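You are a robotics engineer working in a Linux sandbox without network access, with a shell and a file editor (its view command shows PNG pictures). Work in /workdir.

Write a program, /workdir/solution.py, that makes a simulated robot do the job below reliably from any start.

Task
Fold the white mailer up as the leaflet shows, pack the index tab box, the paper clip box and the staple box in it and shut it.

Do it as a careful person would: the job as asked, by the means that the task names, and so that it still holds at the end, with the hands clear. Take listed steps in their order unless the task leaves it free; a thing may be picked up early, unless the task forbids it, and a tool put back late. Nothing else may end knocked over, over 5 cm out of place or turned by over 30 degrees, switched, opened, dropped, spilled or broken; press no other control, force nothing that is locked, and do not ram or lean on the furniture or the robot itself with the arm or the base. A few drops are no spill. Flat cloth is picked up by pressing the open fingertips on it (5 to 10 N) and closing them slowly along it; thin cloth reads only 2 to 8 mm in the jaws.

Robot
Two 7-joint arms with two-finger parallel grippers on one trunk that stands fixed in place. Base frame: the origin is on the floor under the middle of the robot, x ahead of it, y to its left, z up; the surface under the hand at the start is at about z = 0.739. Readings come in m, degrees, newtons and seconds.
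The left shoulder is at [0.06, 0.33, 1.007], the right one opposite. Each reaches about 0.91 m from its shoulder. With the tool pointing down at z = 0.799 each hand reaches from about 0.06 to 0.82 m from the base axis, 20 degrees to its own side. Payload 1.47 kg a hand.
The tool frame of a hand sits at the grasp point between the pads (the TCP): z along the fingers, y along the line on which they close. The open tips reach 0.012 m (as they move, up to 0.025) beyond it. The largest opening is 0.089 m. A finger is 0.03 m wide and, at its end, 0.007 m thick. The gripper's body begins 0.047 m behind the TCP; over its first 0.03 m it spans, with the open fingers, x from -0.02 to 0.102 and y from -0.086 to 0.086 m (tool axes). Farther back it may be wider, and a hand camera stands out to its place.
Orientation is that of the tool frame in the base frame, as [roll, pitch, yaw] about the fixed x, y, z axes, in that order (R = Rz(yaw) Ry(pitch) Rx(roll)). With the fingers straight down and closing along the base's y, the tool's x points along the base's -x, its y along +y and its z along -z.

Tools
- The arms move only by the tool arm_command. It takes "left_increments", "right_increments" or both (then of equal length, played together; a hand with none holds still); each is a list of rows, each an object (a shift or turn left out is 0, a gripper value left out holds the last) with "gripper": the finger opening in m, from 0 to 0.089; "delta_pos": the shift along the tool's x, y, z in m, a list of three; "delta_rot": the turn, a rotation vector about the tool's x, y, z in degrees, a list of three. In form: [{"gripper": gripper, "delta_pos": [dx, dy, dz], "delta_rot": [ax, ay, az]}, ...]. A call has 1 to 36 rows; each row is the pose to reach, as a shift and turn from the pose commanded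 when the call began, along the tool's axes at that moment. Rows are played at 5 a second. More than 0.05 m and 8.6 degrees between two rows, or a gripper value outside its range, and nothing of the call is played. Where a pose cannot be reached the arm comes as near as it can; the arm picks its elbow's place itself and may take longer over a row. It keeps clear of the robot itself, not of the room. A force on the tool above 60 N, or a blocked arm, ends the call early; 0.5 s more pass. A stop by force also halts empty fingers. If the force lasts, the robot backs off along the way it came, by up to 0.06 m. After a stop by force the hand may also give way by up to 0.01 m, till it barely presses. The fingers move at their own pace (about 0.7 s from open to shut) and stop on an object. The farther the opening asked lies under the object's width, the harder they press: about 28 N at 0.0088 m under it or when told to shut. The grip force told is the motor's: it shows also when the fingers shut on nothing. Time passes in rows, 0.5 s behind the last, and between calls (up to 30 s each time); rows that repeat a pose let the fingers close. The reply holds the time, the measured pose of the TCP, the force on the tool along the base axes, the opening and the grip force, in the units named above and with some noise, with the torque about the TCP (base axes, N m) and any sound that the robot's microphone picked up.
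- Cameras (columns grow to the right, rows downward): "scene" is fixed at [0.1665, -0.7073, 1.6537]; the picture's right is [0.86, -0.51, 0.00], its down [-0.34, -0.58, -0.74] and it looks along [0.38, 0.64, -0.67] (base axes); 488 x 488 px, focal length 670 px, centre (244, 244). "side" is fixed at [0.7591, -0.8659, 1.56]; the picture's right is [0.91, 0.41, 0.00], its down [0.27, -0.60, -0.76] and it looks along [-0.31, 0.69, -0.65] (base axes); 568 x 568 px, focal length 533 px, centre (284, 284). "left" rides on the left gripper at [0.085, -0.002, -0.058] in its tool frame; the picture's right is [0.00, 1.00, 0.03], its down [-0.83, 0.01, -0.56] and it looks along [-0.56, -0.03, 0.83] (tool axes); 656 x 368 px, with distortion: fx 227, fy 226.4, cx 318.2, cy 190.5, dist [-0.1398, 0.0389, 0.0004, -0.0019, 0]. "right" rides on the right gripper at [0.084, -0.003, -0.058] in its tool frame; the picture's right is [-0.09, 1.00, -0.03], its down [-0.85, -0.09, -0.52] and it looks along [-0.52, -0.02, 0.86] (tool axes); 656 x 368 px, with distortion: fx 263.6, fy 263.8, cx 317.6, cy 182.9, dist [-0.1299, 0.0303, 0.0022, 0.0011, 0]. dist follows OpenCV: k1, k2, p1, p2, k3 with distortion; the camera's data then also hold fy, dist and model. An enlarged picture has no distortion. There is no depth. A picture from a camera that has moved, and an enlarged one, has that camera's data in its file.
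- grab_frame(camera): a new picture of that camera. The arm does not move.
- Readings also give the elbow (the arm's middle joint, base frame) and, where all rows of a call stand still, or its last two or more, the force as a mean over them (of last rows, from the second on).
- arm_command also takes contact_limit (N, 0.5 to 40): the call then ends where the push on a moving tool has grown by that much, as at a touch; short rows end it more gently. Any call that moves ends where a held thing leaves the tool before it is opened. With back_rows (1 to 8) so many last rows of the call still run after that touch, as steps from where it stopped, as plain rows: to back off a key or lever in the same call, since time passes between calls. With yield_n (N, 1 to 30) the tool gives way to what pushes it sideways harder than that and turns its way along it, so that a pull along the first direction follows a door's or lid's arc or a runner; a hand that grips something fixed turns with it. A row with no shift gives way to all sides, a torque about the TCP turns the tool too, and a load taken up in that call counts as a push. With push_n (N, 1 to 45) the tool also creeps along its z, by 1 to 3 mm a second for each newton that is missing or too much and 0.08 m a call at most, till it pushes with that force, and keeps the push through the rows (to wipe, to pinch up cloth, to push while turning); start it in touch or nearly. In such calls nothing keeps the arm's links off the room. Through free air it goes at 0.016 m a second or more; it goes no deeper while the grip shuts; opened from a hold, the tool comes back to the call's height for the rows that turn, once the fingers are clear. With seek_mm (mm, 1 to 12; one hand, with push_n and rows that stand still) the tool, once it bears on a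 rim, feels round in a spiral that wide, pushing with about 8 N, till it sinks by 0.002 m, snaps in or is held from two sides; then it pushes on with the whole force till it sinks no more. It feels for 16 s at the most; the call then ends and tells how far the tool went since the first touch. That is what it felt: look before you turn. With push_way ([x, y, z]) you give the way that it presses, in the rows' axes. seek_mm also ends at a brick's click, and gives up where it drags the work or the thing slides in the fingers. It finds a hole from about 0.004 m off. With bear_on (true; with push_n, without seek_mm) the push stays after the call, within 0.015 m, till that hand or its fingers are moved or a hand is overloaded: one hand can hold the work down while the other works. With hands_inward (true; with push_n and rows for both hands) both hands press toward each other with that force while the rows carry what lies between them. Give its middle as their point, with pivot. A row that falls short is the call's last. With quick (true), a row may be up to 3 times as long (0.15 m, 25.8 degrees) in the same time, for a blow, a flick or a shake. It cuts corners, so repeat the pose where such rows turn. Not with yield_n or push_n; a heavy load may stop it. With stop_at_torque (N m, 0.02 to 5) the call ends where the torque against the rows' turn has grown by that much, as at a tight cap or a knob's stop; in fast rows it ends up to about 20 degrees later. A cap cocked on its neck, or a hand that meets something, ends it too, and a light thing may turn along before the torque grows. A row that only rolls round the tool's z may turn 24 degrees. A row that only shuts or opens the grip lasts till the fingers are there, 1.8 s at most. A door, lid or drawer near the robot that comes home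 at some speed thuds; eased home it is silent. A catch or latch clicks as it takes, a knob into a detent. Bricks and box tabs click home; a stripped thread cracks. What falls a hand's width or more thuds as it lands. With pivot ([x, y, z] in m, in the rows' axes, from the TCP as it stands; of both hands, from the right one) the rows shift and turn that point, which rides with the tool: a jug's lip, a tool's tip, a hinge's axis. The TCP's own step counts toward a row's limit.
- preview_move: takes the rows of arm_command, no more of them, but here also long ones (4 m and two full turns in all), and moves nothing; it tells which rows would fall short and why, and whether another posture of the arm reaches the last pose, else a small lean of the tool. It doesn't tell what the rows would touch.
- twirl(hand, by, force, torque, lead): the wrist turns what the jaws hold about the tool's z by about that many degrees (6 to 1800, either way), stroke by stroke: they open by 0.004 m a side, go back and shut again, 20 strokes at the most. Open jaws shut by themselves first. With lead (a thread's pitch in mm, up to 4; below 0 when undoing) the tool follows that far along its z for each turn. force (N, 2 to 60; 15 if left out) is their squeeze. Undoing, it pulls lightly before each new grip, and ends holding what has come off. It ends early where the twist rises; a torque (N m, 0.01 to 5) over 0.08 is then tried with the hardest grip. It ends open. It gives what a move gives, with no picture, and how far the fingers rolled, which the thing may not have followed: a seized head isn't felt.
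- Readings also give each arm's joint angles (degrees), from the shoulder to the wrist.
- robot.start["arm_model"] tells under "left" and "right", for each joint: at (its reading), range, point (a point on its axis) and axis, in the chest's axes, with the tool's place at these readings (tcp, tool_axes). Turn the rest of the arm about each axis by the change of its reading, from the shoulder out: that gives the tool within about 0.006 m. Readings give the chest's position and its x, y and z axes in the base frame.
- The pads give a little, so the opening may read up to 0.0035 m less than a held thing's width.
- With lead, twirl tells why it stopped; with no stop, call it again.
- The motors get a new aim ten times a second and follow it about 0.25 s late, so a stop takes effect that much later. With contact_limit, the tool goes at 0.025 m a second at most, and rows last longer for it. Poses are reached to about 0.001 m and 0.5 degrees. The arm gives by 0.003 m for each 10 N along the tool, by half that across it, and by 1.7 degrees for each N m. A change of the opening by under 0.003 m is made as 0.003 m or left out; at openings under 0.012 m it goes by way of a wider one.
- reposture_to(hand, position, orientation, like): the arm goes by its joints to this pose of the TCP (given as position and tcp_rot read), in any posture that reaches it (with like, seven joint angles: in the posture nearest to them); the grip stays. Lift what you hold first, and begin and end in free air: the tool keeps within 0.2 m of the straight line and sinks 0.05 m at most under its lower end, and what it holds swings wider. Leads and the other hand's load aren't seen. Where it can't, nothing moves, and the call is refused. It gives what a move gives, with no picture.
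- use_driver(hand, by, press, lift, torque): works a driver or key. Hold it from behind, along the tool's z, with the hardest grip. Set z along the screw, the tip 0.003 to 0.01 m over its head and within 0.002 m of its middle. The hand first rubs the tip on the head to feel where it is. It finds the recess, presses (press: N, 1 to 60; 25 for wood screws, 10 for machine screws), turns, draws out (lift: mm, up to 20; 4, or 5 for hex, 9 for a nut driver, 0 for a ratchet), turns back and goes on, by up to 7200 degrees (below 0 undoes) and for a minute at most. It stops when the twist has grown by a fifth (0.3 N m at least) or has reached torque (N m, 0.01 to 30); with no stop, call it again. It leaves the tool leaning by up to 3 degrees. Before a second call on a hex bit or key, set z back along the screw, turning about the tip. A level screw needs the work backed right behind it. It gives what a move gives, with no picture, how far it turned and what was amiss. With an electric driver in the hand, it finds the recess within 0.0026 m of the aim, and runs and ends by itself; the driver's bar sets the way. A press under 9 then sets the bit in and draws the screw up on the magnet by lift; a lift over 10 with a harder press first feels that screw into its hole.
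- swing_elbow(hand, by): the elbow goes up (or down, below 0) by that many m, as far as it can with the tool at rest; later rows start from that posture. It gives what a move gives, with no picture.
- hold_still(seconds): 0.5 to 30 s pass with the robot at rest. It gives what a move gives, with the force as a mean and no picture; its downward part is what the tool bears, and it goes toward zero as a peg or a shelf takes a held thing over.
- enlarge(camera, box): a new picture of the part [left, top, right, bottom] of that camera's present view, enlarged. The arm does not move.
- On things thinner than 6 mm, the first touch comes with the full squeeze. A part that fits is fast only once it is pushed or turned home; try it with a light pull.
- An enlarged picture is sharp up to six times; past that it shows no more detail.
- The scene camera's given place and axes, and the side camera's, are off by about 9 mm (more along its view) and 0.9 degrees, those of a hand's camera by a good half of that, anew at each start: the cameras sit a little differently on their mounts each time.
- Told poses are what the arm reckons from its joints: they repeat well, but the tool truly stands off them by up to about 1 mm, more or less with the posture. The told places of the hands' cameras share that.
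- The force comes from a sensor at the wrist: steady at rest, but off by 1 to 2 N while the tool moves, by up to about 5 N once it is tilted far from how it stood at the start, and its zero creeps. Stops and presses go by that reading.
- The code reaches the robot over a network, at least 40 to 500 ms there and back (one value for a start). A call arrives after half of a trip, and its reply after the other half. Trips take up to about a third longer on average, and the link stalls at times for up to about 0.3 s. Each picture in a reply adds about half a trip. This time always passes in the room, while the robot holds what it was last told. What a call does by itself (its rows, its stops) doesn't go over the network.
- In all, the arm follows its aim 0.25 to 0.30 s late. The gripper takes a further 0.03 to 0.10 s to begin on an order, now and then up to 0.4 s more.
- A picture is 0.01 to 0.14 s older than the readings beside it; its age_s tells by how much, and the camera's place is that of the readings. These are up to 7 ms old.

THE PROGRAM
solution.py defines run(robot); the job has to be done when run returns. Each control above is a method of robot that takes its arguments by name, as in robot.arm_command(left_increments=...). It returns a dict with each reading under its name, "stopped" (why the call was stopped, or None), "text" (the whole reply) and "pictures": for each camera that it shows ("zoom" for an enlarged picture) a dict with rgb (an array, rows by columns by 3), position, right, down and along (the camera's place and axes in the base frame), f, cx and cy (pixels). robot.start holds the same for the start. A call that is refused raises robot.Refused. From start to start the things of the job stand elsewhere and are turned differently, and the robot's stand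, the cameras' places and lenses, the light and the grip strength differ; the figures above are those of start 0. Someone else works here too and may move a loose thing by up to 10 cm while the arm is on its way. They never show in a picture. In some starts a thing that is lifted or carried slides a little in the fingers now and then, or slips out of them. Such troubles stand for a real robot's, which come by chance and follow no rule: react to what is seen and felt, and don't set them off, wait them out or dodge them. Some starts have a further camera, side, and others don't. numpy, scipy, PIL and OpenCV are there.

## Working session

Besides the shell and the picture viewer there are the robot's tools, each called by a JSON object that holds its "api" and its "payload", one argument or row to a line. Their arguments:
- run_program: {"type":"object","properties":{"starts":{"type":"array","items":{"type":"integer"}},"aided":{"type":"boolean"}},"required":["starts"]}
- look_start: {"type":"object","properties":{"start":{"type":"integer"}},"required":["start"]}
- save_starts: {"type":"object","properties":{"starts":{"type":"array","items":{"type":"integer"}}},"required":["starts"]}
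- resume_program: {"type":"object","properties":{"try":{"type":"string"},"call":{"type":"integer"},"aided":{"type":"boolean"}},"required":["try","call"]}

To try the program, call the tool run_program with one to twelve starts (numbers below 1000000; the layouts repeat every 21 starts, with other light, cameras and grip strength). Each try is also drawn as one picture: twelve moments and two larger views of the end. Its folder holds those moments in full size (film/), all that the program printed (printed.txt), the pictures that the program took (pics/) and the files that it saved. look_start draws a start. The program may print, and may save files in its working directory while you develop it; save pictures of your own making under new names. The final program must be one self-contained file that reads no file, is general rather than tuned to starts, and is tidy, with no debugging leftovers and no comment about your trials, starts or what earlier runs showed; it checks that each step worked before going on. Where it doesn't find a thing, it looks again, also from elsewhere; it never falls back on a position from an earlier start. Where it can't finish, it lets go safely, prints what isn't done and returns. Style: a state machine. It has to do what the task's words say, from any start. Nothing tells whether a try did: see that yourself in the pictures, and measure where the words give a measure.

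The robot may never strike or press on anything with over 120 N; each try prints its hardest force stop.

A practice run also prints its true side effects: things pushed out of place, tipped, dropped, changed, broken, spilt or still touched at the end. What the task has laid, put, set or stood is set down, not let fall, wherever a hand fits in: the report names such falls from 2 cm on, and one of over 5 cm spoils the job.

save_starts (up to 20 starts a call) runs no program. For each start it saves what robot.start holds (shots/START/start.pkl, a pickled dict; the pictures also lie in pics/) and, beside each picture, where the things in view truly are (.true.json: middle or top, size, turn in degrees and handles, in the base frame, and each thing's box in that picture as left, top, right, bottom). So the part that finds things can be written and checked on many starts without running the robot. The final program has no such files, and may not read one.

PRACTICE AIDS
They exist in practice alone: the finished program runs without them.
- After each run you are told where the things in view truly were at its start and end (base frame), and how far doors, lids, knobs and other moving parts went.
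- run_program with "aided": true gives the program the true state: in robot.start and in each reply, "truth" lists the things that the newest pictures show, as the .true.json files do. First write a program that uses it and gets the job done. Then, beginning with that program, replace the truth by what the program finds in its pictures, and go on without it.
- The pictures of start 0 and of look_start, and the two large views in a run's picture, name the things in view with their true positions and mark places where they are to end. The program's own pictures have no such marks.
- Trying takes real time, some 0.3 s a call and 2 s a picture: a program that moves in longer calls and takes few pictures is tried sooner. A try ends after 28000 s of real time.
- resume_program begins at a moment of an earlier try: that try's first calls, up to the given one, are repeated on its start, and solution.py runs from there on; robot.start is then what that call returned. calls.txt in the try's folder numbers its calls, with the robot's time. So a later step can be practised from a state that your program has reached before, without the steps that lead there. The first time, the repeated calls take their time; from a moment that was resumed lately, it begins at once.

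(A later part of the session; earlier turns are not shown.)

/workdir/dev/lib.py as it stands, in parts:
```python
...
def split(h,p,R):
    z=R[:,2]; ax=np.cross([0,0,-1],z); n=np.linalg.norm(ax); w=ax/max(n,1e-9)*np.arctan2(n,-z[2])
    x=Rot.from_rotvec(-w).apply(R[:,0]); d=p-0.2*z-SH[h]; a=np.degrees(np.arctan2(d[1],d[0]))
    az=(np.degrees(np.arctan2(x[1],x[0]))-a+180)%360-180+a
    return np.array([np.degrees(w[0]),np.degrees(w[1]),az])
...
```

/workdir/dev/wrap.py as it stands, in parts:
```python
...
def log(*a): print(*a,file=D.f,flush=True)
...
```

{"api": "run_program", "payload": {
  "starts": [334,307,240],
  "aided": true
}}

```text
start 334: the program ran to its end; ended at 909 s after 621 calls; force stops 1, the hardest at 60 N; side effects: none; picture: runs/132_start334/film.png
truly, at the start (base frame, m): white mailer middle [0.518, -0.089, 0.75], turned -105.0 degrees; index tab box middle [0.602, -0.426, 0.757], turned -107.0 degrees; white mailer inside top [0.522, -0.09, 0.752], turned -105.0 degrees; paper clip box middle [0.849, -0.23, 0.757], turned 19.0 degrees; staple box middle [0.559, 0.209, 0.757], turned 7.0 degrees; white mailer left front ear middle [0.466, 0.043, 0.75], turned to -0.0 degrees (shut 90.0, open 0.0); white mailer right inner wall middle [0.466, -0.279, 0.75], turned to 0.0 degrees (shut 90.0, open 0.0); white mailer right wall top middle [0.475, -0.245, 0.75], turned to 0.0 degrees (shut 90.0, open 0.0); white mailer front wall middle [0.435, -0.066, 0.75], turned to 0.0 degrees (shut 90.0, open 0.0); white mailer right front ear middle [0.406, -0.176, 0.75], turned to -0.0 degrees (shut 90.0, open 0.0); white mailer right outer wall middle [0.485, -0.21, 0.75], turned to -0.0 degrees (shut 90.0, open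 0.0); white mailer left outer wall middle [0.551, 0.033, 0.75], turned to -0.0 degrees (shut 90.0, open 0.0); white mailer left wall top middle [0.56, 0.067, 0.75], turned to 0.0 degrees (shut 90.0, open 0.0); white mailer left inner wall middle [0.57, 0.101, 0.75], turned to 0.0 degrees (shut 90.0, open 0.0); white mailer right back ear middle [0.57, -0.221, 0.75], turned to 0.0 degrees (shut 90.0, open 0.0); white mailer left back ear middle [0.63, -0.001, 0.75], turned to 0.0 degrees (shut 90.0, open 0.0)
truly, at the end (base frame, m): white mailer middle [0.446, 0.0, 0.75], turned 90.0 degrees; index tab box middle [0.442, 0.0, 0.76], turned 180.0 degrees; white mailer inside top [0.442, 0.0, 0.752], turned 90.0 degrees; paper clip box middle [0.439, 0.0, 0.777], turned 0.0 degrees; staple box middle [0.438, 0.0, 0.793], turned 0.0 degrees; white mailer front wall middle [0.501, 0.0, 0.783], turned to 89.4 degrees (shut 90.0, open 0.0); white mailer tuck flap middle [0.388, 0.0, 0.949], turned to -1.4 degrees (shut 90.0, open 0.0); white mailer lid middle [0.39, 0.0, 0.868], turned to -0.8 degrees (shut 90.0, open 0.0); white mailer right wall top middle [0.447, 0.09, 0.815], turned to 93.0 degrees (shut 90.0, open 0.0); white mailer left wall top middle [0.446, -0.091, 0.815], turned to 93.6 degrees (shut 90.0, open 0.0); white mailer right front ear middle [0.477, 0.09, 0.782], turned to 89.5 degrees (shut 90.0, open 0.0); white mailer left front ear middle [0.477, -0.091, 0.782], turned to 89.5 degrees (shut 90.0, open 0.0); white mailer right inner wall middle [0.447, 0.086, 0.783], turned to 86.4 degrees (shut 90.0, open 0.0); white mailer left inner wall middle [0.446, -0.087, 0.783], turned to 85.8 degrees (shut 90.0, open 0.0); white mailer right lid wing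 middle [0.392, 0.106, 0.868], turned to 2.6 degrees (shut 90.0, open 0.0); white mailer left lid wing middle [0.391, -0.106, 0.868], turned to 0.8 degrees (shut 90.0, open 0.0)
truly, parts that move: white mailer left front ear turns from 90 (shut) to 0 (open) degrees: -0 at the start, -17.6 to 172 on the way, 89.5 at the end; white mailer right inner wall turns from 90 (shut) to 0 (open) degrees: 0 at the start, 0 to 108.8 on the way, 86.4 at the end; white mailer right wall top turns from 90 (shut) to 0 (open) degrees: 0 at the start, 0 to 98.7 on the way, 93 at the end; white mailer front wall turns from 90 (shut) to 0 (open) degrees: 0 at the start, 0 to 144.4 on the way, 89.4 at the end; white mailer right front ear turns from 90 (shut) to 0 (open) degrees: -0 at the start, -17.6 to 172 on the way, 89.5 at the end; white mailer right outer wall turns from 90 (shut) to 0 (open) degrees: -0 at the start, -0.1 to 90.5 on the way, 89.6 at the end; white mailer left outer wall turns from 90 (shut) to 0 (open) degrees: -0 at the start, -0.4 to 90.5 on the way, 89.6 at the end; white mailer left wall top turns from 90 (shut) to 0 (open) degrees: 0 at the start, -0.1 to 98.9 on the way, 93.6 at the end
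Could not lift the front wall: an arm was stopped: stopped in row 1 (left hand): the force on the tool passed its limit at 60 N (the readings are from after the stop); the commanded pose is now the measured one.

start 307: the program ran to its end; ended at 784 s after 553 calls; force stops 0; side effects: none; picture: runs/132_start307/film.png
truly, at the start (base frame, m): white mailer middle [0.62, -0.024, 0.74], turned 144.0 degrees; index tab box middle [0.562, 0.354, 0.746], turned -103.0 degrees; white mailer inside top [0.618, -0.028, 0.742], turned 144.0 degrees; paper clip box middle [0.707, -0.211, 0.747], turned -171.0 degrees; staple box middle [0.611, -0.335, 0.747], turned -94.0 degrees; white mailer tuck flap middle [0.473, -0.23, 0.74], turned to -0.0 degrees (shut 90.0, open 0.0); white mailer lid middle [0.52, -0.164, 0.74], turned to -0.0 degrees (shut 90.0, open 0.0); white mailer right lid wing middle [0.434, -0.102, 0.74], turned to 0.0 degrees (shut 90.0, open 0.0); white mailer left lid wing middle [0.607, -0.225, 0.74], turned to 0.0 degrees (shut 90.0, open 0.0); white mailer back wall middle [0.57, -0.095, 0.74], turned to -0.0 degrees (shut 90.0, open 0.0); white mailer right back ear middle [0.478, -0.027, 0.74], turned to 0.0 degrees (shut 90.0, open 0.0); white mailer left back ear middle [0.663, -0.16, 0.74], turned to 0.0 degrees (shut 90.0, open 0.0); white mailer right inner wall middle [0.46, 0.09, 0.74], turned to 0.0 degrees (shut 90.0, open 0.0); white mailer right wall top middle [0.489, 0.07, 0.74], turned to 0.0 degrees (shut 90.0, open 0.0); white mailer right outer wall middle [0.518, 0.049, 0.74], turned to -0.0 degrees (shut 90.0, open 0.0); white mailer right front ear middle [0.577, 0.111, 0.74], turned to -0.0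 degrees (shut 90.0, open 0.0)
truly, at the end (base frame, m): white mailer middle [0.446, 0.0, 0.74], turned 89.0 degrees; index tab box middle [0.442, 0.001, 0.749], turned -180.0 degrees; white mailer inside top [0.442, 0.0, 0.742], turned 89.0 degrees; paper clip box middle [0.437, -0.001, 0.765], turned 179.0 degrees; staple box middle [0.439, 0.0, 0.782], turned 179.0 degrees; white mailer front wall middle [0.5, -0.001, 0.773], turned to 89.3 degrees (shut 90.0, open 0.0); white mailer tuck flap middle [0.387, 0.0, 0.939], turned to -1.4 degrees (shut 90.0, open 0.0); white mailer lid middle [0.39, 0.0, 0.858], turned to -0.8 degrees (shut 90.0, open 0.0); white mailer left wall top middle [0.445, -0.091, 0.805], turned to 94.9 degrees (shut 90.0, open 0.0); white mailer right wall top middle [0.447, 0.09, 0.805], turned to 92.7 degrees (shut 90.0, open 0.0); white mailer left front ear middle [0.475, -0.091, 0.772], turned to 89.5 degrees (shut 90.0, open 0.0); white mailer right front ear middle [0.478, 0.089, 0.772], turned to 89.5 degrees (shut 90.0, open 0.0); white mailer left inner wall middle [0.445, -0.087, 0.773], turned to 85.5 degrees (shut 90.0, open 0.0); white mailer left lid wing middle [0.389, -0.106, 0.858], turned to 1.0 degrees (shut 90.0, open 0.0); white mailer right inner wall middle [0.447, 0.086, 0.773], turned to 86.6 degrees (shut 90.0, open 0.0); white mailer right lid wing middle [0.392, 0.106, 0.858], turned to 1.4 degrees (shut 90.0, open 0.0)
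truly, parts that move: white mailer tuck flap turns from 90 (shut) to 0 (open) degrees: -0 at the start, -1.9 to -0 on the way, -1.4 at the end; white mailer lid turns from 90 (shut) to 0 (open) degrees: -0 at the start, -7.9 to 15.2 on the way, -0.8 at the end; white mailer right lid wing turns from 90 (shut) to 0 (open) degrees: 0 at the start, 0 to 1.5 on the way, 1.4 at the end; white mailer left lid wing turns from 90 (shut) to 0 (open) degrees: 0 at the start, 0 to 4.6 on the way, 1 at the end; white mailer back wall turns from 90 (shut) to 0 (open) degrees: -0 at the start, -0 to 144.7 on the way, 89.3 at the end; white mailer right back ear turns from 90 (shut) to 0 (open) degrees: 0 at the start, -19.4 to 172 on the way, 89.5 at the end; white mailer left back ear turns from 90 (shut) to 0 (open) degrees: 0 at the start, -19.4 to 170.3 on the way, 89.5 at the end; white mailer right inner wall turns from 90 (shut) to 0 (open) degrees: 0 at the start, 0 to 109.6 on the way, 86.6 at the end

start 240: the program ran to its end; ended at 1032 s after 618 calls; force stops 0; side effects: none; picture: runs/132_start240/film.png
truly, at the start (base frame, m): white mailer middle [0.578, -0.143, 0.743], turned 47.0 degrees; index tab box middle [0.784, -0.352, 0.749], turned -36.0 degrees; white mailer inside top [0.575, -0.141, 0.744], turned 47.0 degrees; paper clip box middle [0.814, -0.194, 0.75], turned 1.0 degrees; staple box middle [0.688, 0.257, 0.749], turned 69.0 degrees; white mailer left front ear middle [0.562, -0.285, 0.743], turned to -0.0 degrees (shut 90.0, open 0.0); white mailer left wall top middle [0.467, -0.261, 0.743], turned to 0.0 degrees (shut 90.0, open 0.0); white mailer left inner wall middle [0.443, -0.287, 0.743], turned to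 0.0 degrees (shut 90.0, open 0.0); white mailer left outer wall middle [0.492, -0.235, 0.743], turned to -0.0 degrees (shut 90.0, open 0.0); white mailer front wall middle [0.641, -0.203, 0.743], turned to 0.0 degrees (shut 90.0, open 0.0); white mailer tuck flap middle [0.394, 0.03, 0.743], turned to -0.0 degrees (shut 90.0, open 0.0); white mailer lid middle [0.453, -0.026, 0.743], turned to -0.0 degrees (shut 90.0, open 0.0); white mailer left back ear middle [0.438, -0.168, 0.743], turned to 0.0 degrees (shut 90.0, open 0.0); white mailer right lid wing middle [0.525, 0.051, 0.743], turned to 0.0 degrees (shut 90.0, open 0.0); white mailer left lid wing middle [0.38, -0.103, 0.743], turned to 0.0 degrees (shut 90.0, open 0.0); white mailer back wall middle [0.515, -0.084, 0.743], turned to -0.0 degrees (shut 90.0, open 0.0)
truly, at the end (base frame, m): white mailer middle [0.45, -0.001, 0.743], turned 90.0 degrees; index tab box middle [0.442, -0.001, 0.752], turned 180.0 degrees; white mailer inside top [0.446, -0.001, 0.744], turned 90.0 degrees; paper clip box middle [0.442, 0.0, 0.77], turned 0.0 degrees; staple box middle [0.441, 0.0, 0.787], turned 0.0 degrees; white mailer front wall middle [0.505, -0.001, 0.775], turned to 89.4 degrees (shut 90.0, open 0.0); white mailer tuck flap middle [0.391, -0.001, 0.941], turned to -1.4 degrees (shut 90.0, open 0.0); white mailer lid middle [0.394, -0.001, 0.86], turned to -1.0 degrees (shut 90.0, open 0.0); white mailer left wall top middle [0.45, -0.091, 0.807], turned to 93.7 degrees (shut 90.0, open 0.0); white mailer right wall top middle [0.45, 0.09, 0.807], turned to 92.9 degrees (shut 90.0, open 0.0); white mailer left front ear middle [0.481, -0.091, 0.774], turned to 89.5 degrees (shut 90.0, open 0.0);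 white mailer right front ear middle [0.481, 0.089, 0.774], turned to 89.5 degrees (shut 90.0, open 0.0); white mailer left inner wall middle [0.45, -0.087, 0.775], turned to 85.7 degrees (shut 90.0, open 0.0); white mailer right inner wall middle [0.45, 0.086, 0.775], turned to 86.5 degrees (shut 90.0, open 0.0); white mailer left lid wing middle [0.394, -0.107, 0.86], turned to 1.0 degrees (shut 90.0, open 0.0); white mailer right lid wing middle [0.395, 0.105, 0.86], turned to 1.4 degrees (shut 90.0, open 0.0)
truly, parts that move: white mailer left front ear turns from 90 (shut) to 0 (open) degrees: -0 at the start, -20.1 to 172 on the way, 89.5 at the end; white mailer left wall top turns from 90 (shut) to 0 (open) degrees: 0 at the start, 0 to 98.7 on the way, 93.7 at the end; white mailer left inner wall turns from 90 (shut) to 0 (open) degrees: 0 at the start, 0 to 110.2 on the way, 85.7 at the end; white mailer left outer wall turns from 90 (shut) to 0 (open) degrees: -0 at the start, -0.1 to 90.5 on the way, 89.6 at the end; white mailer front wall turns from 90 (shut) to 0 (open) degrees: 0 at the start, 0 to 145.4 on the way, 89.4 at the end; white mailer tuck flap turns from 90 (shut) to 0 (open) degrees: -0 at the start, -2 to -0 on the way, -1.4 at the end; white mailer lid turns from 90 (shut) to 0 (open) degrees: -0 at the start, -8 to 14.5 on the way, -1 at the end; white mailer left back ear turns from 90 (shut) to 0 (open) degrees: 0 at the start, -18.3 to 168.5 on the way, 89.5 at the end
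Could not lift the back wall: it has slipped off the finger.
Could not lift the back wall: it has slipped off the finger.
```

```bash
cd /workdir && cat > dev/gr2.py <<'E'
import re,sys,glob,numpy as np
for d in sorted(glob.glob('/workdir/runs/%s*/log.txt'%sys.argv[1])):
    cur=[];name=''
    for l in open(d):
        m=re.match(r'#\d+ t=(\d+) (pick_up|park|pack|lower_into_tray|set_down) .* o([\d.]+)/?(\d*)',l)
        if m: cur.append((m[2],int(m[4] or 0),[int(t) for t in re.findall(name[:3]+r'\([^)]* t(\d+)\)',l)],'crack' in l)); continue
        if cur and (l.startswith(('!!','==')) or 'box' in l[:6]):
            n=sum(c[0]=='pick_up' for c in cur); F=[c[1] for c in cur[n-1:] if c[1]]
            if n>1: print(d.split('/')[-2][-3:],name,'steps',n,'carry N %.1f'%np.mean(F or [0]),'max tilt',max(sum((c[2] for c in cur),[0])),'CRACK'*any(c[3] for c in cur),l.strip()[:90] if l[0]=='!' else '')
            cur=[]
        m=re.match(r'\s+box\d+ (\w+)',l)
        if m: name=m[1]
E
python3 dev/gr2.py 132
```

```text
240 paper steps 26 carry N 2.0 max tilt 0  
240 index steps 21 carry N 1.9 max tilt 0  
240 paper steps 15 carry N 1.4 max tilt 0  
240 stapl steps 17 carry N 1.7 max tilt 0  
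307 paper steps 14 carry N 1.5 max tilt 0  
307 stapl steps 18 carry N 1.2 max tilt 0  
307 index steps 18 carry N 1.3 max tilt 0  
307 paper steps 13 carry N 1.3 max tilt 0  
307 stapl steps 20 carry N 2.0 max tilt 1  
334 paper steps 14 carry N 2.0 max tilt 0  
334 stapl steps 15 carry N 1.2 max tilt 0  
334 index steps 20 carry N 1.3 max tilt 0  
334 paper steps 15 carry N 2.0 max tilt 1  
334 stapl steps 18 carry N 1.4 max tilt 0  
```

```bash
cd /workdir && ls && grep -B25 FAILURE runs/132_start334/log.txt | cut -c1-260 | head -80; cat dev/build.sh; wc -l src/*.py
```

```text
__pycache__
bak
dev
pics
runs
shots
solution.py
src
start0
#162 t=228 calibrate L(210.2 -70.4 120.1) F(-1 -0 -1) R(-209.7 -70.7 120.3) F(-1 0 0)  |
  box19 index True 0.92 603 -428 749 err(0.8 -2.4) 1.2 size -2.0 -1.3 -1.0
  box19 paper True 0.89 661 -571 749 err(0.5 -1.1) 0.2 size -1.6 -1.0 1.0
  box19 stapl True 0.91 580 310 749 err(0.5 1.2) 0.1 size -1.0 -0.9 0.0
== lift the front wall call 164 t=228 -2.5 -3.6 -1.8 0.6 0.3 -0.3 0.1 0.7 -0.3 | -5.7 1.7 2.1 0.2 0.2 0.1 -0.1 -0.8 -0.2 |
#165 t=234 rise L(209.8 -70.2 162.5) F(-0 -0 -1) R(-210.4 -70.1 162.2) F(-1 0 0)  |
#166 t=235 turn_hands L(249.7 -71.8 163.1) F(-1 -0 -0) R(-236.1 -68.6 162.2) F(-1 0 -0)  |
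#167 t=237 unwind L(249.6 -71.7 163.0) F(-0 -0 -1)  |
#168 t=238 unwind L(249.5 -71.8 163.1) F(-0 -0 -0)  |
#169 t=242 unwind R(-253.6 -85.7 156.2) F(-0 0 0)  |
#170 t=243 unwind R(-254.6 -86.8 158.5) F(0 0 -0) o60.0  |
#171 t=246 approach L(0.7 27.3 25.4) F(-1 -0 -1) R(-40.1 -95.7 81.7) F(-0 0 0) o60.0  |
#172 t=247 approach L(0.6 27.3 25.5) F(-1 -0 -1) R(-40.1 -95.7 81.8) F(-0 0 0) o60.0  |
  look20 0.94 err(0.2 1.3 -0.4) 
#175 t=248 hold_down L(0.7 28.7 5.3) F(-1 0 0)  |
#176 t=250 bear_down L(1.1 28.5 3.9) F(-2 -0 39)  |
#177 t=252 approach R(-39.9 -95.6 27.8) F(0 0 0) o60.0  |
  look21 0.91 err(-0.6 0.6 -0.7) 
#180 t=253 feel_desk R(-40.9 -95.6 5.7) F(0 0 0) o60.0  |
#181 t=254 feel_desk R(-40.5 -95.2 3.3) F(-0 0 -0) o60.0  |
#182 t=255 feel_desk R(-40.4 -95.2 3.1) F(-0 1 0) o60.0  |
#183 t=255 feel_desk R(-40.6 -95.7 2.8) F(-0 0 -0) o60.0  |
#184 t=256 feel_desk R(-40.1 -95.9 2.0) F(-1 1 2) o60.0  |
#185 t=257 pry R(-40.2 -88.3 2.3) F(0 -7 -0) o61.2/4  |
#186 t=258 pry R(-40.4 -87.2 1.7) F(-0 0 -0) o60.0 stopped in row 1 (left hand): the force on the tool passed its limit at 60 N (the readings are from after the stop) | x=529
!! FAILURE lift the front wall : an arm was stopped: stopped in row 1 (left hand): the force on the tool passed its limit at 60 N (the readings are from after the stop); the commanded pose is now the measured one
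#!/bin/bash
# dev/build.sh [extra files]: concatenate the sources into solution.py (and dev/sol.py for offline tests)
cd /workdir; cat src/[a-z]_*.py > dev/sol.py; cat dev/sol.py "$@" > solution.py; python3 -m py_compile solution.py
  345 src/a_base.py
  189 src/c_model.py
  334 src/d_vision.py
  123 src/e_scene.py
  580 src/f_fold.py
  256 src/g_pack.py
  137 src/h_lid.py
   53 src/i_run.py
 2017 total
```

```bash
cd /workdir && cat src/a_base.py src/f_fold.py
```

```text
"""Fold the white mailer up, pack the three small boxes in it and shut it.

Lengths are in metres, angles in degrees, forces in newtons. The mailer frame has its origin on
the desk under the middle of the base panel, y towards the lid and z up. The work is done with
the lid towards the robot, so that the left hand serves side +1 (+x) and the right hand side -1.
"""
import re
from collections import Counter, namedtuple
from contextlib import suppress
from copy import copy
from functools import partial
from itertools import product, takewhile

import cv2
import numpy as np
from scipy.ndimage import binary_fill_holes
from scipy.spatial import ConvexHull
from scipy.spatial.transform import Rotation

X, Y, UP = np.eye(3)
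SIDES = (1, -1)
Pose = namedtuple('Pose', 'p R g')      # place and axes of the TCP, finger opening


class Failure(Exception):
    """A step did not work."""


# ---------------------------------------------------------------- geometry

def sin(a):
    return np.sin(np.radians(a))


def cos(a):
    return np.cos(np.radians(a))


def bearing(v):
    return np.degrees(np.arctan2(v[1], v[0]))


def wrap(a):
    return (a + 180) % 360 - 180


def norm(v):
    return np.linalg.norm(v, axis=-1)


def unit(v):
    return np.asarray(v, float) / norm(v)[..., None]


def rot(axis, a):
    x, y, z = axis
    K = np.array([[0, -z, y], [z, 0, -x], [-y, x, 0]])
    return np.eye(3) + sin(a) * K + (1 - cos(a)) * K @ K


def from_rotvec(v):
    return Rotation.from_rotvec(v, degrees=True).as_matrix()


def to_rotvec(R):
    return Rotation.from_matrix(R).as_rotvec(degrees=True)


def hand_axes(camera, lean=0, towards=0):
    """Fingers down, camera at one bearing, the wrist leaning towards another."""
    return rot([-sin(towards), cos(towards), 0], lean) @ rot(UP, camera) @ np.diag([1., -1, -1])


def mirror(side, R):
    """Tool axes that are given for side +1, for either side."""
    return R if side > 0 else np.diag([-1., 1, 1]) @ R @ np.diag([1., -1, 1])


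# ---------------------------------------------------------------- the robot

FINGER = np.array([0.0155, 0.0055])     # half width and thickness of a fingertip
WIDEST = 0.089
FELT, HOLDS = 0.35, 1.6                 # grip forces: something is between the fingers, a small box can be lifted


def tip_length(g):
    """How far the fingertips stand beyond the TCP at this opening."""
    return np.sqrt(0.055 ** 2 - (g / 2 - 0.009) ** 2) - 0.03


def hand_blocks(g):
    """Low and high corners of boxes, in the tool frame, that cover a hand."""
    tip, half = tip_length(g), g / 2
    blocks = [((-0.024, -0.05, -0.08), (0.024, 0.05, -0.045)), ((-0.056, -0.052, -0.3), (0.042, 0.052, -0.077))]
    for side in SIDES:
        for x, y0, y1, z0, z1 in ((0.018, half - 0.002, half + 0.014, tip - 0.04, tip + 0.002),
                                  (0.018, half - 0.008, half + 0.026, tip - 0.062, tip - 0.036),
                                  (0.018, 0, 0.054 + 0.38 * g, -0.08, tip - 0.056)):
            y0, y1 = sorted((side * y0, side * y1))
            blocks.append(((-x, y0, z0), (x, y1, z1)))
    return np.array(blocks)


class Arm:
    """An arm's model, its latest readings and the pose that it was last told."""
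    STIFFNESS = np.array([1800, 1500, 900, 900, 1000, 900, 800.])

    def __init__(self, name, start):
        self.name = name
        self.model = start['arm_model'][name]
        self.chest = np.array(start['chest position'])
        self.shoulder = self.chest + self.model['point'][0]
        self.errors = np.zeros(9)       # the camera's shift and turn on its mount, and the arm's shift
        self.bearing_on = self.laden = False
        self.read(start)
        self.aim = self.pose._replace(g=min(max(self.pose.g, 0), WIDEST))
        self.trust = 1

    def read(self, reply):
        R = Rotation.from_euler('xyz', reply[self.name + '_tcp_rot'], degrees=True).as_matrix()
        self.pose = Pose(reply[self.name + '_position'] + self.errors[6:], R, reply[self.name + '_opening'])
        self.force = np.array(reply[self.name + '_ft_force'])
        self.squeeze = reply[self.name + '_grasp_force']
        self.joints = reply[self.name + '_joint angles']

    def forget_aim(self):
        self.aim = self.pose._replace(g=self.aim.g)
        self.trust = 0

    def settle(self):
        """In free air the measured pose scatters about the commanded one."""
        self.trust = 1 if norm(self.pose.p - self.aim.p) > 0.003 else min(self.trust + 1, 4)
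        turn = from_rotvec(to_rotvec(self.pose.R @ self.aim.R.T) / self.trust)
        self.aim = Pose(self.aim.p + (self.pose.p - self.aim.p) / self.trust, turn @ self.aim.R, self.aim.g)

    def pinches(self):
        return self.aim.g == 0 and self.pose.g > 0.001

    def tip(self):
        return self.pose.p + self.pose.R[:, 2] * tip_length(self.pose.g)

    def shifted(self, by, g=None):
        return Pose(self.aim.p + by, self.aim.R, self.aim.g if g is None else g)

    def forward(self, joints):
        """The tool's place, its axes and the Jacobian."""
        R, t, points, axes = np.eye(3), self.chest, [], []
        for point, axis, at, q in zip(self.model['point'], unit(self.model['axis']), self.model['at'], joints):
            points.append(R @ point + t)
            axes.append(R @ axis)
            turn = rot(axis, q - at)
            R, t = R @ turn, t + R @ (point - turn @ point)
        p = R @ self.model['tcp'] + t
        return p, R @ np.transpose(self.model['tool_axes']), np.c_[np.cross(axes, p - points), axes].T

    def posture(self, pose):
        """Joint angles for a pose, with the elbow straight up."""
        way = bearing(pose.p - 0.25 * pose.R[:, 2] - self.shoulder)
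        q = np.array([way * self.model['axis'][0][2], 15, 0, 110, 0, 60, 0])
        for _ in range(80):
            p, R, J = self.forward(q)
            J[:, 2] = 0
            miss = np.r_[pose.p - p, np.radians(to_rotvec(pose.R @ R.T))]
            step = np.degrees(J.T @ np.linalg.solve(J @ J.T + 1e-4 * np.eye(6), miss))
            q += step / max(1, abs(step).max() / 17)
        return wrap(q)

    def strain(self, pose):
        """Distance from shoulder to wrist, and the wrist's roll, that a pose calls for."""
        x, y, z = (pose.p - 0.247 * pose.R[:, 2] - self.shoulder) @ pose.R
        return np.hypot(np.hypot(x, y) - 0.076, z), abs(bearing((x, y)))

    def reaches(self, pose):
        stretch, roll = self.strain(pose)
        return 0.13 < stretch < 0.642 and roll < 150

    def drawn_in(self, pose):
        """The pose, moved towards the shoulder at its height till it is well within reach."""
        while self.strain(pose)[0] > 0.61:
            pose = pose._replace(p=pose.p + 0.01 * unit((self.shoulder - pose.p) * (1, 1, 0)))
        return pose

    def give(self, force):
        """The shift of the aim that makes the tool press with this force."""
        J = self.forward(self.joints)[2][:3]
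        return (J / self.STIFFNESS) @ J.T @ force + 0.00026 * np.asarray(force)

    def lean_and_roll(self, pose):
        """Tool axes as a lean and a bearing that never winds the camera past the shoulder."""
        axis = np.cross(-UP, pose.R[:, 2])
        lean = axis / max(norm(axis), 1e-9) * bearing((-pose.R[2, 2], norm(axis)))
        outwards = bearing(pose.p - 0.2 * pose.R[:, 2] - self.shoulder)
        return np.r_[lean[:2], outwards + wrap(bearing(from_rotvec(-lean) @ pose.R[:, 0]) - outwards)]

    def leg(self, a, b, count):
        """So many poses on the way from a to b."""
        u, v = self.lean_and_roll(a), self.lean_and_roll(b)
        poses = []
        for t in np.arange(1, count + 1) / count:
            w = u + (v - u) * t
            poses.append(Pose(a.p + (b.p - a.p) * t, from_rotvec([w[0], w[1], 0]) @ hand_axes(w[2]), b.g))
        return poses

    def rows_for(self, a, b, step):
        count = int(norm(b.p - a.p) / step) + 1
        while True:
            poses = [a] + self.leg(a, b, count)
            turn = max(norm(to_rotvec(p.R.T @ q.R)) for p, q in zip(poses, poses[1:]))
            if turn < 8.3:
                return count
            count = max(count + 1, int(count * turn / 8.3))


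class Hands:
    """Moves both arms through poses in the base frame."""

    def __init__(self, robot):
        self.robot = robot
        self.arms = {1: Arm('left', robot.start), -1: Arm('right', robot.start)}
        self.heard, self.cracked = '', False

    def __getitem__(self, side):
        return self.arms[side]

    def take(self, reply):
        for arm in self.arms.values():
            arm.read(reply)
        self.heard += reply['text'].partition('heard')[2].partition('\n')[0]
        self.cracked |= 'crack' in self.heard
        return reply

    def play(self, ways, step=0.03, carrying=False, **limits):
        """Go through the poses of each side's way, in time with each other. True after a touch."""
        length = max(len(way) for way in ways.values())
        ways = {self[side]: list(way) + [way[-1]] * (length - len(way)) for side, way in ways.items()}
        while any(ways.values()):
            rows = {arm: [arm.aim] for arm in ways}
            for goals in zip(*ways.values()):
                count = max(arm.rows_for(rows[arm][-1], goal, step) for arm, goal in zip(ways, goals))
                for arm, goal in zip(ways, goals):
                    rows[arm] += arm.leg(rows[arm][-1], goal, count)
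            idle = {arm: arm.aim for arm in self.arms.values() if arm not in rows}
            reply = self.command({arm: way[1:37] for arm, way in rows.items()}, limits)
            for arm, way in rows.items():
                arm.laden = carrying and (arm.squeeze > 2 * FELT or self.mean_squeeze(arm) > FELT)
                if carrying and not arm.laden:
                    raise Failure('the box has slipped out of the fingers')
                if 'out of reach' in reply['text'] and norm(way[:37][-1].p - arm.pose.p) > 0.02:
                    raise Failure('a hand did not get to its place')
            done = 37
            if reply['stopped']:
                if 'left the tool' in reply['text']:
                    done = int(reply['text'].split('stopped in row ')[1].split()[0].strip(':'))
                    for arm, aim in idle.items():       # a stop takes the load off the other hand, too
                        if norm(aim.p - arm.aim.p) > 0.004:
                            self.command({arm: arm.leg(arm.aim, aim, 4)[:3]}, {})
                elif 'contact_limit' in limits:
                    return True
                else:
                    raise Failure('an arm was stopped: %s' % reply['stopped'])
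            ways = {arm: way[done:] for arm, way in rows.items()}
        return False

    def command(self, rows, limits):
        increments = {}
        for arm, poses in rows.items():
            p0, R0, _ = arm.aim
            increments[arm.name + '_increments'] = [
                dict(delta_pos=((p - p0) @ R0).tolist(), delta_rot=to_rotvec(R0.T @ R).tolist(),
                     gripper=float(np.clip(g, 0, WIDEST))) for p, R, g in poses]
        reply = self.take(self.robot.arm_command(**increments, **limits))
        for arm, poses in rows.items():
            arm.aim, arm.bearing_on = poses[-1], 'bear_on' in limits
            if 'push_n' in limits or re.search('now the measured|out of reach', reply['text']):
                arm.forget_aim()
        for arm in self.arms.values():
            if reply['stopped'] and not arm.bearing_on:
                arm.forget_aim()
        return reply

    def go(self, side, *poses, **options):
        return self.play({side: poses}, **options)

    def fly(self, ways):
        """A quick move that ends in free air."""
        self.play(ways, step=0.045)
        if any(norm(self[side].pose.p - self[side].aim.p) > 0.0025 for side in ways):
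            self.play({side: [self[side].aim] for side in ways})
        for side in ways:
            self[side].settle()

    def unwind(self, side, pose):
        """Go to a pose high above the desk and take the plain posture there."""
        arm = self[side]
        try:
            self.take(self.robot.reposture_to(
                hand=arm.name, position=(pose.p - arm.errors[6:]).tolist(), like=arm.posture(pose).tolist(),
                orientation=Rotation.from_matrix(pose.R).as_euler('xyz', degrees=True).tolist()))
            arm.forget_aim()
        except self.robot.Refused:
            pass
        self.fly({side: [pose]})

    def wait(self, seconds):
        self.take(self.robot.hold_still(seconds=seconds))

    def mean_squeeze(self, arm):
        """A single reading of a light grip is too noisy to go by."""
        readings = [arm.squeeze]
        for _ in range(3):
            self.wait(0.5)
            readings.append(arm.squeeze)
        return np.mean(readings)

    def bear_down(self, side, force):
        """Press down from where the hand is, and go on pressing."""
        arm = self[side]
        way = unit(arm.give(-UP)) @ arm.aim.R
        self.go(side, *[arm.aim] * 6, push_n=force, push_way=way.tolist(), bear_on=True)

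    def lift_off(self, side, height=0.03):
        """Take the load off the hand without dragging, then raise it."""
        arm = self[side]
        unload = arm.give(arm.force)
        self.go(side, arm.shifted(unload), arm.shifted(unload + UP * height))
        arm.settle()

    def let_go(self):
        """Set down what is carried, free both hands and draw them back, last the one that pins the mailer down."""
        for side, arm in sorted(self.arms.items(), key=lambda item: item[1].force[2]):
            with suppress(Failure, self.robot.Refused):
                if arm.laden:
                    self.go(side, arm.shifted(-UP * 0.09), step=0.003, contact_limit=4)
                unload, g = arm.give(arm.force), min(arm.pose.g + 0.025, WIDEST) if arm.pose.g > 0.002 else 0
                self.go(side, *[arm.shifted(unload)] * 3, *[arm.shifted(unload, g)] * 3,
                        arm.shifted(unload + 0.03 * UP - 0.07 * arm.aim.R[:, 2], g), step=0.012)
                arm.settle()

    def look(self, *sides):
        views = []
        for side in sides:
            name = self[side].name
            picture = self.robot.grab_frame(camera=name)['pictures'][name]
            views.append(View(picture, self[side].errors, [arm.pose for arm in self.arms.values()]))
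        return views


# ---------------------------------------------------------------- bringing the blank into place

PIVOT = np.array([0, 0.04, 0])          # the middle of the smallest circle round the blank
WORK_YAW = 90


def pad_pose(mailer, point, R, outwards, g, side=1):
    """The pose that sets the lower edge of the outer finger's pad at a point."""
    return mailer.pose(point, R, g, Y * g / 2 * np.sign(R[:, 1] @ outwards), side)


def way_to_work_place(scene):
    """The blank at each step of sliding to the work place and then turning there.

    The finger that will pry the lid up must not have to cross the desk's rim."""
< truncated lines 363-615 >
... 5), (122, 0.075, 0.04, 22, 0), (129, 0.045, 0.07, 17, 0),
             (135, 0.02, 0.103, 10, 0), (146, 0.02, 0.106, 5, 0)]
    sweep_wall(scene, hands, 1, 0.157, keys)
    hands.fly({-1: [scene.mailer.pose(point, hand_axes(180))
                    for point in ([0.05, -0.05, 0.26], [-0.03, -0.135, 0.12])]})
    scene.check({'back': (83, 62, 100), 'lid': (8, -10, 30)})
    scene.mailer.locked.add('base')


def fold_front(scene, hands):
    hold_side_panel(scene, hands, 1)
    sweep_wall(scene, hands, -1, 0.065, [(angle, 0.03, min(0.008 + angle / 15000, 0.012), 7, -20, 0.001)
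                                        for angle in range(14, 147, 12)])
    hands.fly({-1: [scene.mailer.pose([-0.19, -0.1, 0.13], hand_axes(-110)), scene.ready(-1)]})
    scene.check({'front': (83, 62, 100)})


def fold_ears(scene, hands, side):
    """Fold both ears of a side flat against their walls, from where they spring back to square."""
    mailer, R = scene.mailer, hand_axes(-90, 45, 0)
    hold_side_panel(scene, hands, -side)
    for wall, way, tilts in ('front', -1, (10, 0, 0, 0)), ('back', 1, (-10, 0, 2, 24)):
        upright = max(mailer[wall], 76)
        up, inwards = way * Y * cos(upright) + UP * sin(upright), UP * cos(upright) - way * Y * sin(upright)

        def finger(angle, gap=0):
            tilted = rot(X, np.interp(angle, (0, 50, 115, 170), tilts)) @ R
            behind = X * sin(angle) - inwards * cos(angle)
            point = ((0.0905, way * 0.054, 0) + up * 0.008 + (X * cos(angle) + inwards * sin(angle)) * 0.037
                     + behind * (FINGER @ abs(behind @ tilted)[:2] + BOARD / 2 + gap))
            point[2] = 0.011 + 0.05 * cos(upright) * max(0, sin(angle))
            return mailer.pose(point, tilted, side=side)

        start = mailer[wall + ' ear', side] - 4
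        if start > 76:
            continue
        way_in = [[0.17, way * 0.02, 0.03]] + [[0.17, way * 0.09, 0.03], [0.145, way * 0.095, 0.02]] * int(start < 20)
        scene.approach(lambda: {side: [mailer.pose(point, R, side=side) for point in way_in]})
        hands.go(side, finger(start, 0.01), *map(finger, np.linspace(start, 116, 9)))
        mailer.state[wall + ' ear', side] = 124
        with suppress(Failure):
            scene.locate()
        hands.go(side, *map(finger, (131, 146, 161, 176, 176)))
        way_out = [0.075, 0, 0.05], [0.09, 0, 0.072], [0.13, 0, 0.065]
        hands.go(side, *map(finger, (161, 135)), *(mailer.pose(point, R, side=side) for point in way_out))
    hands.fly({side: [scene.ready(side)]})
    scene.check({'front': (77, 46, 95), 'back': (77, 46, 95),
                 ('front ear', side): (89, 78, 115), ('back ear', side): (89, 78, 115)})


def lift_side(scene, hands, side):
    """Pry a side's edge off the desk."""
    if sum(scene.mailer[panel, side] for panel in ('outer', 'rim', 'inner')) > 14:
        return
    edge = FreeEdge(scene.mailer, (side * 0.162, -0.025), side * X, 0.07, -90)
    scene.approach(lambda: {side: [edge.hover(0.08), edge.hover(0.02)]})
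    edge.pry(hands, side, 8, 55)
    scene.check({('inner', side): (19, 11, 70)})


class EarGrip:
    """The right hand's jaws, level on the slanting tops of its ears. Closing, they draw the long walls up."""

    def __init__(self, scene, hands):
        self.scene, self.hands, self.force = scene, hands, 25
        self.drawn = None

    def take(self):
        self.hands.lift_off(-1)
        self.scene.approach(lambda: {-1: [
            self.scene.mailer.pose([0.17, 0, 0.07], hand_axes(-90, 45, 0), side=-1),
            self.pose(self.walls(), 0, (0.05, 0, 0.03)), self.pose(self.walls(), 0, UP * 0.012)]})
        self.drawn = self.walls()
        self.hands.go(-1, *(self.pose(self.drawn, force) for force in np.linspace(-2, self.force, 4)))

    def release(self):
        if self.drawn is not None:
            self.drawn = None
            self.hands.lift_off(-1)
            self.hands.fly({-1: [self.hands[-1].shifted(self.scene.mailer.axes @ X * -0.06)]})

    def walls(self):
        return np.array([self.scene.mailer['front'], self.scene.mailer['back']])

    def pose(self, walls, force, shift=0):
        """The ears are met high on the slant and far from the fingertips, which would curl inwards."""
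        a, b = np.c_[[0.0905] * 2, (0.054 + 0.058 * cos(walls) - 0.032 * sin(walls)) * (-1, 1),
                     BOARD / 2 + 0.058 * sin(walls) + 0.032 * cos(walls)] + shift
        R = rot(X, bearing((b - a)[1:])) @ hand_axes(180, 86, 0)
        pose = self.scene.mailer.pose((a + b) / 2, R, min(norm(b - a) - 2 * FINGER[1], WIDEST), (-0.014, 0, -0.023), -1)
        return pose._replace(p=pose.p + self.hands[-1].give(-UP * force))

    def draw(self, goal, leeway):
        """Draw till the front and the back wall are seen to stand at these angles."""
        if self.drawn is None:
            self.take()
        for _ in range(5):
            self.scene.check({wall: (self.scene.mailer[wall], 46, 100) for wall in ('front', 'back')})
            lack = goal - self.walls()
            if abs(lack).max() < leeway:
                return
            count = max(int(abs(lack.sum()) / 5), 1)
            steps = np.linspace(self.drawn, np.minimum(self.drawn + 0.85 * lack, 99), count + 1)
            self.hands.go(-1, *(self.pose(walls, self.force) for walls in steps[1:]))
            self.drawn = steps[-1]
            self.scene.mailer.state.update(front=goal[0], back=goal[1])


def at_side(mailer, side, x, z, lean, g):
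    """The pose that puts the inner fingertip at a place by a side, with the wrist leaning outwards."""
    return pad_pose(mailer, [x, -0.014, z], rot(Y, lean) @ hand_axes(-90, 7, -90), -X, g, side)


def round_hinge(mailer, side, z, angle, radius, lean=40, g=0):
    """The fingertip at a place about the side's lower or upper hinge, which is at height z."""
    return at_side(mailer, side, 0.093 + radius * cos(angle), z + radius * sin(angle), lean, g)


def roll_pose(mailer, side, angle, lean, radius=0.05):
    """One finger keeps the outer wall upright while the other holds the inner wall at an angle."""
    top = np.array([0.093, 0.067])
    rim = 90 + np.interp(angle, (180, 225), (55, 80))
    normal, closing = np.array([sin(angle), -cos(angle)]), np.array([-cos(lean), sin(lean)])
    x, z = inner = (top + 0.0065 * np.array([cos(rim), sin(rim)]) + radius * np.array([cos(angle), sin(angle)])
                    + normal * (BOARD / 2 + 0.005 * max(0, -normal @ closing)))
    g = max((inner - top) @ closing + BOARD / 2, (top[0] - x + BOARD / 2) / cos(lean))
    return at_side(mailer, side, x, z, lean, g)


def astride(mailer, side, x, z, g):
    """The jaws across a side wall."""
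    return mailer.pose([x, -0.012, z], hand_axes(-90, 7, -90), g, side=side)


def raise_side(scene, hands, side):
    """Take a side up on shut fingers. They keep near its edge, so that only the lowest crease yields."""
    mailer = scene.mailer
    at = partial(round_hinge, mailer, side, 0)
    hands.fly({side: [at(30, 0.17, g=hands[side].aim.g), at(19, 0.187), at(10, 0.18)]})
    hands.go(side, at(3, 0.157), at(2.8, 0.147), at(3, 0.136), at(8.5, 0.1305), at(19, 0.127), at(29, 0.125),
             at(40, 0.122), at(52, 0.122), step=0.014)
    if hands.go(side, *(at(angle, 0.122) for angle in range(64, 101, 12)), step=0.014, contact_limit=12):
        hands.go(side, at(55, 0.135), step=0.014)
        raise Failure('the rising side has caught on something')
    hands.go(side, at(89, 0.091), step=0.014)
    mailer.state.update({('rim', side): 5, ('inner', side): 22})
    scene.check({('outer', side): (88, 65, 115)})


def sprung(mailer, side):
    """Whether a side has been rolled and has come open again."""
    return mailer['rim', side] + mailer['inner', side] > 55


def fold_rim(scene, hands, side):
    """Fold the first of the two creases on top, which takes a push close to it, and let the side spring back."""
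    at = partial(round_hinge, scene.mailer, side, 0.067)
    hands.go(side, at(100, 0.017), at(116, 0.018), at(132, 0.018), at(148, 0.019))
    hands.go(side, at(164, 0.02), at(180, 0.021, 32), at(200, 0.024, 20))
    hands.go(side, at(170, 0.021, 32), at(110, 0.014), at(15, 0.035), at(-3, 0.087, 35), step=0.014)


def roll_side(scene, hands, side):
    """Push a side upright with open jaws and roll its inner wall over the ears. Returns whether that is down."""
    mailer, arm = scene.mailer, hands[side]
    at = partial(at_side, mailer, side, lean=35, g=0.055)
    hands.fly({side: [at(0.17, max(mailer.to_own(arm.tip())[2], 0.062)), at(0.18, 0.062), at(0.18, 0.062)]})
    hands.go(side, at(0.115, 0.064), at(0.085, 0.072), at(0.05, 0.076), at(0.043, 0.066, lean=22),
             roll_pose(mailer, side, 198, 12), step=0.012)
    for keys in ((210, 8), (225, 4)), ((240, 0), (252, 0)):
        hands.go(side, *(roll_pose(mailer, side, *key) for key in keys))
        if arm.pose.g > arm.aim.g + 0.01 or arm.pose.p[2] > arm.aim.p[2] + 0.007:
            hands.go(side, at(0.04, 0.07, lean=12, g=0.075), at(0.05, 0.1, lean=12, g=WIDEST))
            return False
    return True


def pinch_side(scene, hands, side):
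    """Pinch the inner wall upright. Returns whether its tabs have caught."""
    mailer, arm = scene.mailer, hands[side]
    wall, thickness = partial(astride, mailer, side), 0.024
    hands.go(side, wall(0.08, 0.025, 0.034), wall(0.08, 0.009, 0.034))
    for _ in range(6):
        hands.go(side, *[wall(0.0945 - max(thickness - 0.014, 0.0095) / 2, 0.009, 0)] * 2)
        thickness = min(arm.pose.g, 0.03)
        hands.go(side, wall(0.0945 - thickness / 2, 0.009, thickness + 0.004))
        if thickness < 0.0105:
            break
    hands.go(side, wall(0.088, 0.013, 0.032), *[wall(0.082, 0.016, 0.05)] * 2, wall(0.082, 0.083, 0.05))
    angles = {('outer', side): 90, ('rim', side): 80, ('inner', side): 100}
    mailer.state.update(angles)
    scene.locate(angles)
    return sum(mailer[name] for name in angles) > 250 or 'click' in hands.heard


def lock_side(scene, hands, side, grip=None):
    """Roll a side and press its tabs into their slots."""
    mailer, arm = scene.mailer, hands[side]
    wall = partial(astride, mailer, side, 0.088)
    for attempt in range(3):
        hands.heard = ''
        if grip:
            grip.draw((86.7, 87.7), 1.3)
        if not attempt and not sprung(mailer, side):
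            fold_rim(scene, hands, side)
        if roll_side(scene, hands, side) and pinch_side(scene, hands, side):
            hands.go(side, *[wall(0.083, 0)] * 3, wall(0.072, 0))
            hands.go(side, arm.shifted(arm.give(-UP * 42)), step=0.003)
            hands.go(side, wall(0.07, 0), wall(0.086, 0))
            if 'click' in hands.heard:
                return mailer.lock({'front': 89, 'back': 89, ('front ear', side): 90, ('back ear', side): 90,
                                    ('outer', side): 90, ('rim', side): 94, ('inner', side): 86})
        hands.fly({side: [wall(0.14, arm.aim.g)]})
        scene.check({('outer', side): (52, 10, 100), ('rim', side): (46, -30, 130), ('inner', side): (56, 10, 130)})
    raise Failure('the tabs did not click home')


def on_wall(mailer, side, gap, out=0):
    return fingertip(mailer, [0.092 + out, -0.015, 0.0685 + gap], UP, hand_axes(-90, 50, 0), side)


def hold_wall(scene, hands, side, force):
    """Pin the tray down by the top of a finished side wall."""
    arm = hands[side]
    scene.approach(lambda: {side: [on_wall(scene.mailer, side, 0.013, 0.005)]})
    hands.go(side, on_wall(scene.mailer, side, 0.002), step=0.008)
    hands.go(side, arm.shifted(arm.give(-UP * force) - UP * 0.002), step=0.005)


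def spread_ears(scene, hands, side):
    """Open the jaws between a side's ears, so that they stand inside the line of the outer wall."""
    def between(x, z, g):
        return scene.mailer.pose([x, 0, z], hand_axes(180, 70, 0), g, side=side)

    hands.fly({side: [between(0.125, 0.06, 0.01), between(0.115, 0.028, 0.01)]})
    hands.go(side, *(between(x, 0.028, g) for x, g in (
        (0.09, 0.01), (0.075, 0.02), (0.06, 0.04), (0.058, 0.06), (0.058, 0.08), (0.058, WIDEST), (0.058, WIDEST),
        (0.058, 0.04), (0.075, 0.02), (0.115, 0.02))), between(0.15, 0.07, 0.02))


def push_lid_back(scene, hands):
    """A lid that leans over the tray has its wing in the way of the rising side."""
    def finger(x, y):
        return scene.mailer.pose([x, y, 0.21], hand_axes(180, 15, -70), side=-1)

    hands.fly({-1: [finger(0.15, -0.02), finger(0, 0.005)]})
    hands.go(-1, finger(0, 0.08), step=0.015)
    hands.wait(5)
    hands.fly({-1: [finger(0, 0.005), finger(0.15, -0.02), scene.ready(-1)]})
    scene.check({'lid': (2, -15, 8)})


def fold_first_side(scene, hands):
    """The rim comes down only if both long walls stand within two degrees or so of their final angle."""
    hold_side_panel(scene, hands, -1)
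    lift_side(scene, hands, 1)
    grip = EarGrip(scene, hands)
    grip.draw((80, 81), 4)
    if not sprung(scene.mailer, 1):
        raise_side(scene, hands, 1)
    lock_side(scene, hands, 1, grip)
    grip.release()


def fold_second_side(scene, hands):
    hold_wall(scene, hands, 1, 36)
    if not sprung(scene.mailer, -1):
        if scene.mailer['outer', -1] < 10:
            spread_ears(scene, hands, -1)
        push_lid_back(scene, hands)
        lift_side(scene, hands, -1)
        raise_side(scene, hands, -1)
    lock_side(scene, hands, -1)
    hands.lift_off(1)


def check_pinch(hands, *sides):
    if not all(hands[side].pinches() for side in sides):
        raise Failure('the jaws have missed the board')


def has_strayed(scene):
    """Whether the mailer, with its long walls up, is well off its work place."""
    mailer, place = scene.mailer, scene.work_place
    far = norm(place.origin - mailer.origin) > 0.035 or abs(wrap(place['yaw'] - mailer['yaw'])) > 12
    return far and mailer['front'] > 45


def draw_mailer(scene, hands):
    """Slide the mailer to its work place by the finished side wall, or else by the front wall."""
    mailer = scene.mailer

    def wall(z, g):
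        if ('inner', 1) in mailer.locked:
            return astride(mailer, 1, 0.09, z, g)
        front = mailer['front']
        return mailer.pose([0.04, -0.054 - z * cos(front), z * sin(front)], hand_axes(180, 90 - front, -90), g)

    scene.approach(lambda: {1: [wall(0.09, 0.035)], -1: [scene.ready(-1)]})
    hands.go(1, wall(0.04, 0.035), wall(0.04, 0.035), wall(0.04, 0), wall(0.04, 0))
    check_pinch(hands, 1)
    mailer.state.update({key: scene.work_place[key] for key in ('x', 'y', 'yaw')})
    hands.play({1: [wall(0.042, 0), wall(0.04, 0), wall(0.04, 0.035), wall(0.09, 0.035)], -1: [scene.ready(-1)]})
    hands.fly({1: [scene.ready(1)]})
    scene.locate()


def place_tray(scene, hands):
    """Draw the tray nearer, to where both hands reach round the lid."""
    scene.work_place = Thing(0.45, 0, scene.mailer['z'], WORK_YAW)
    draw_mailer(scene, hands)
```

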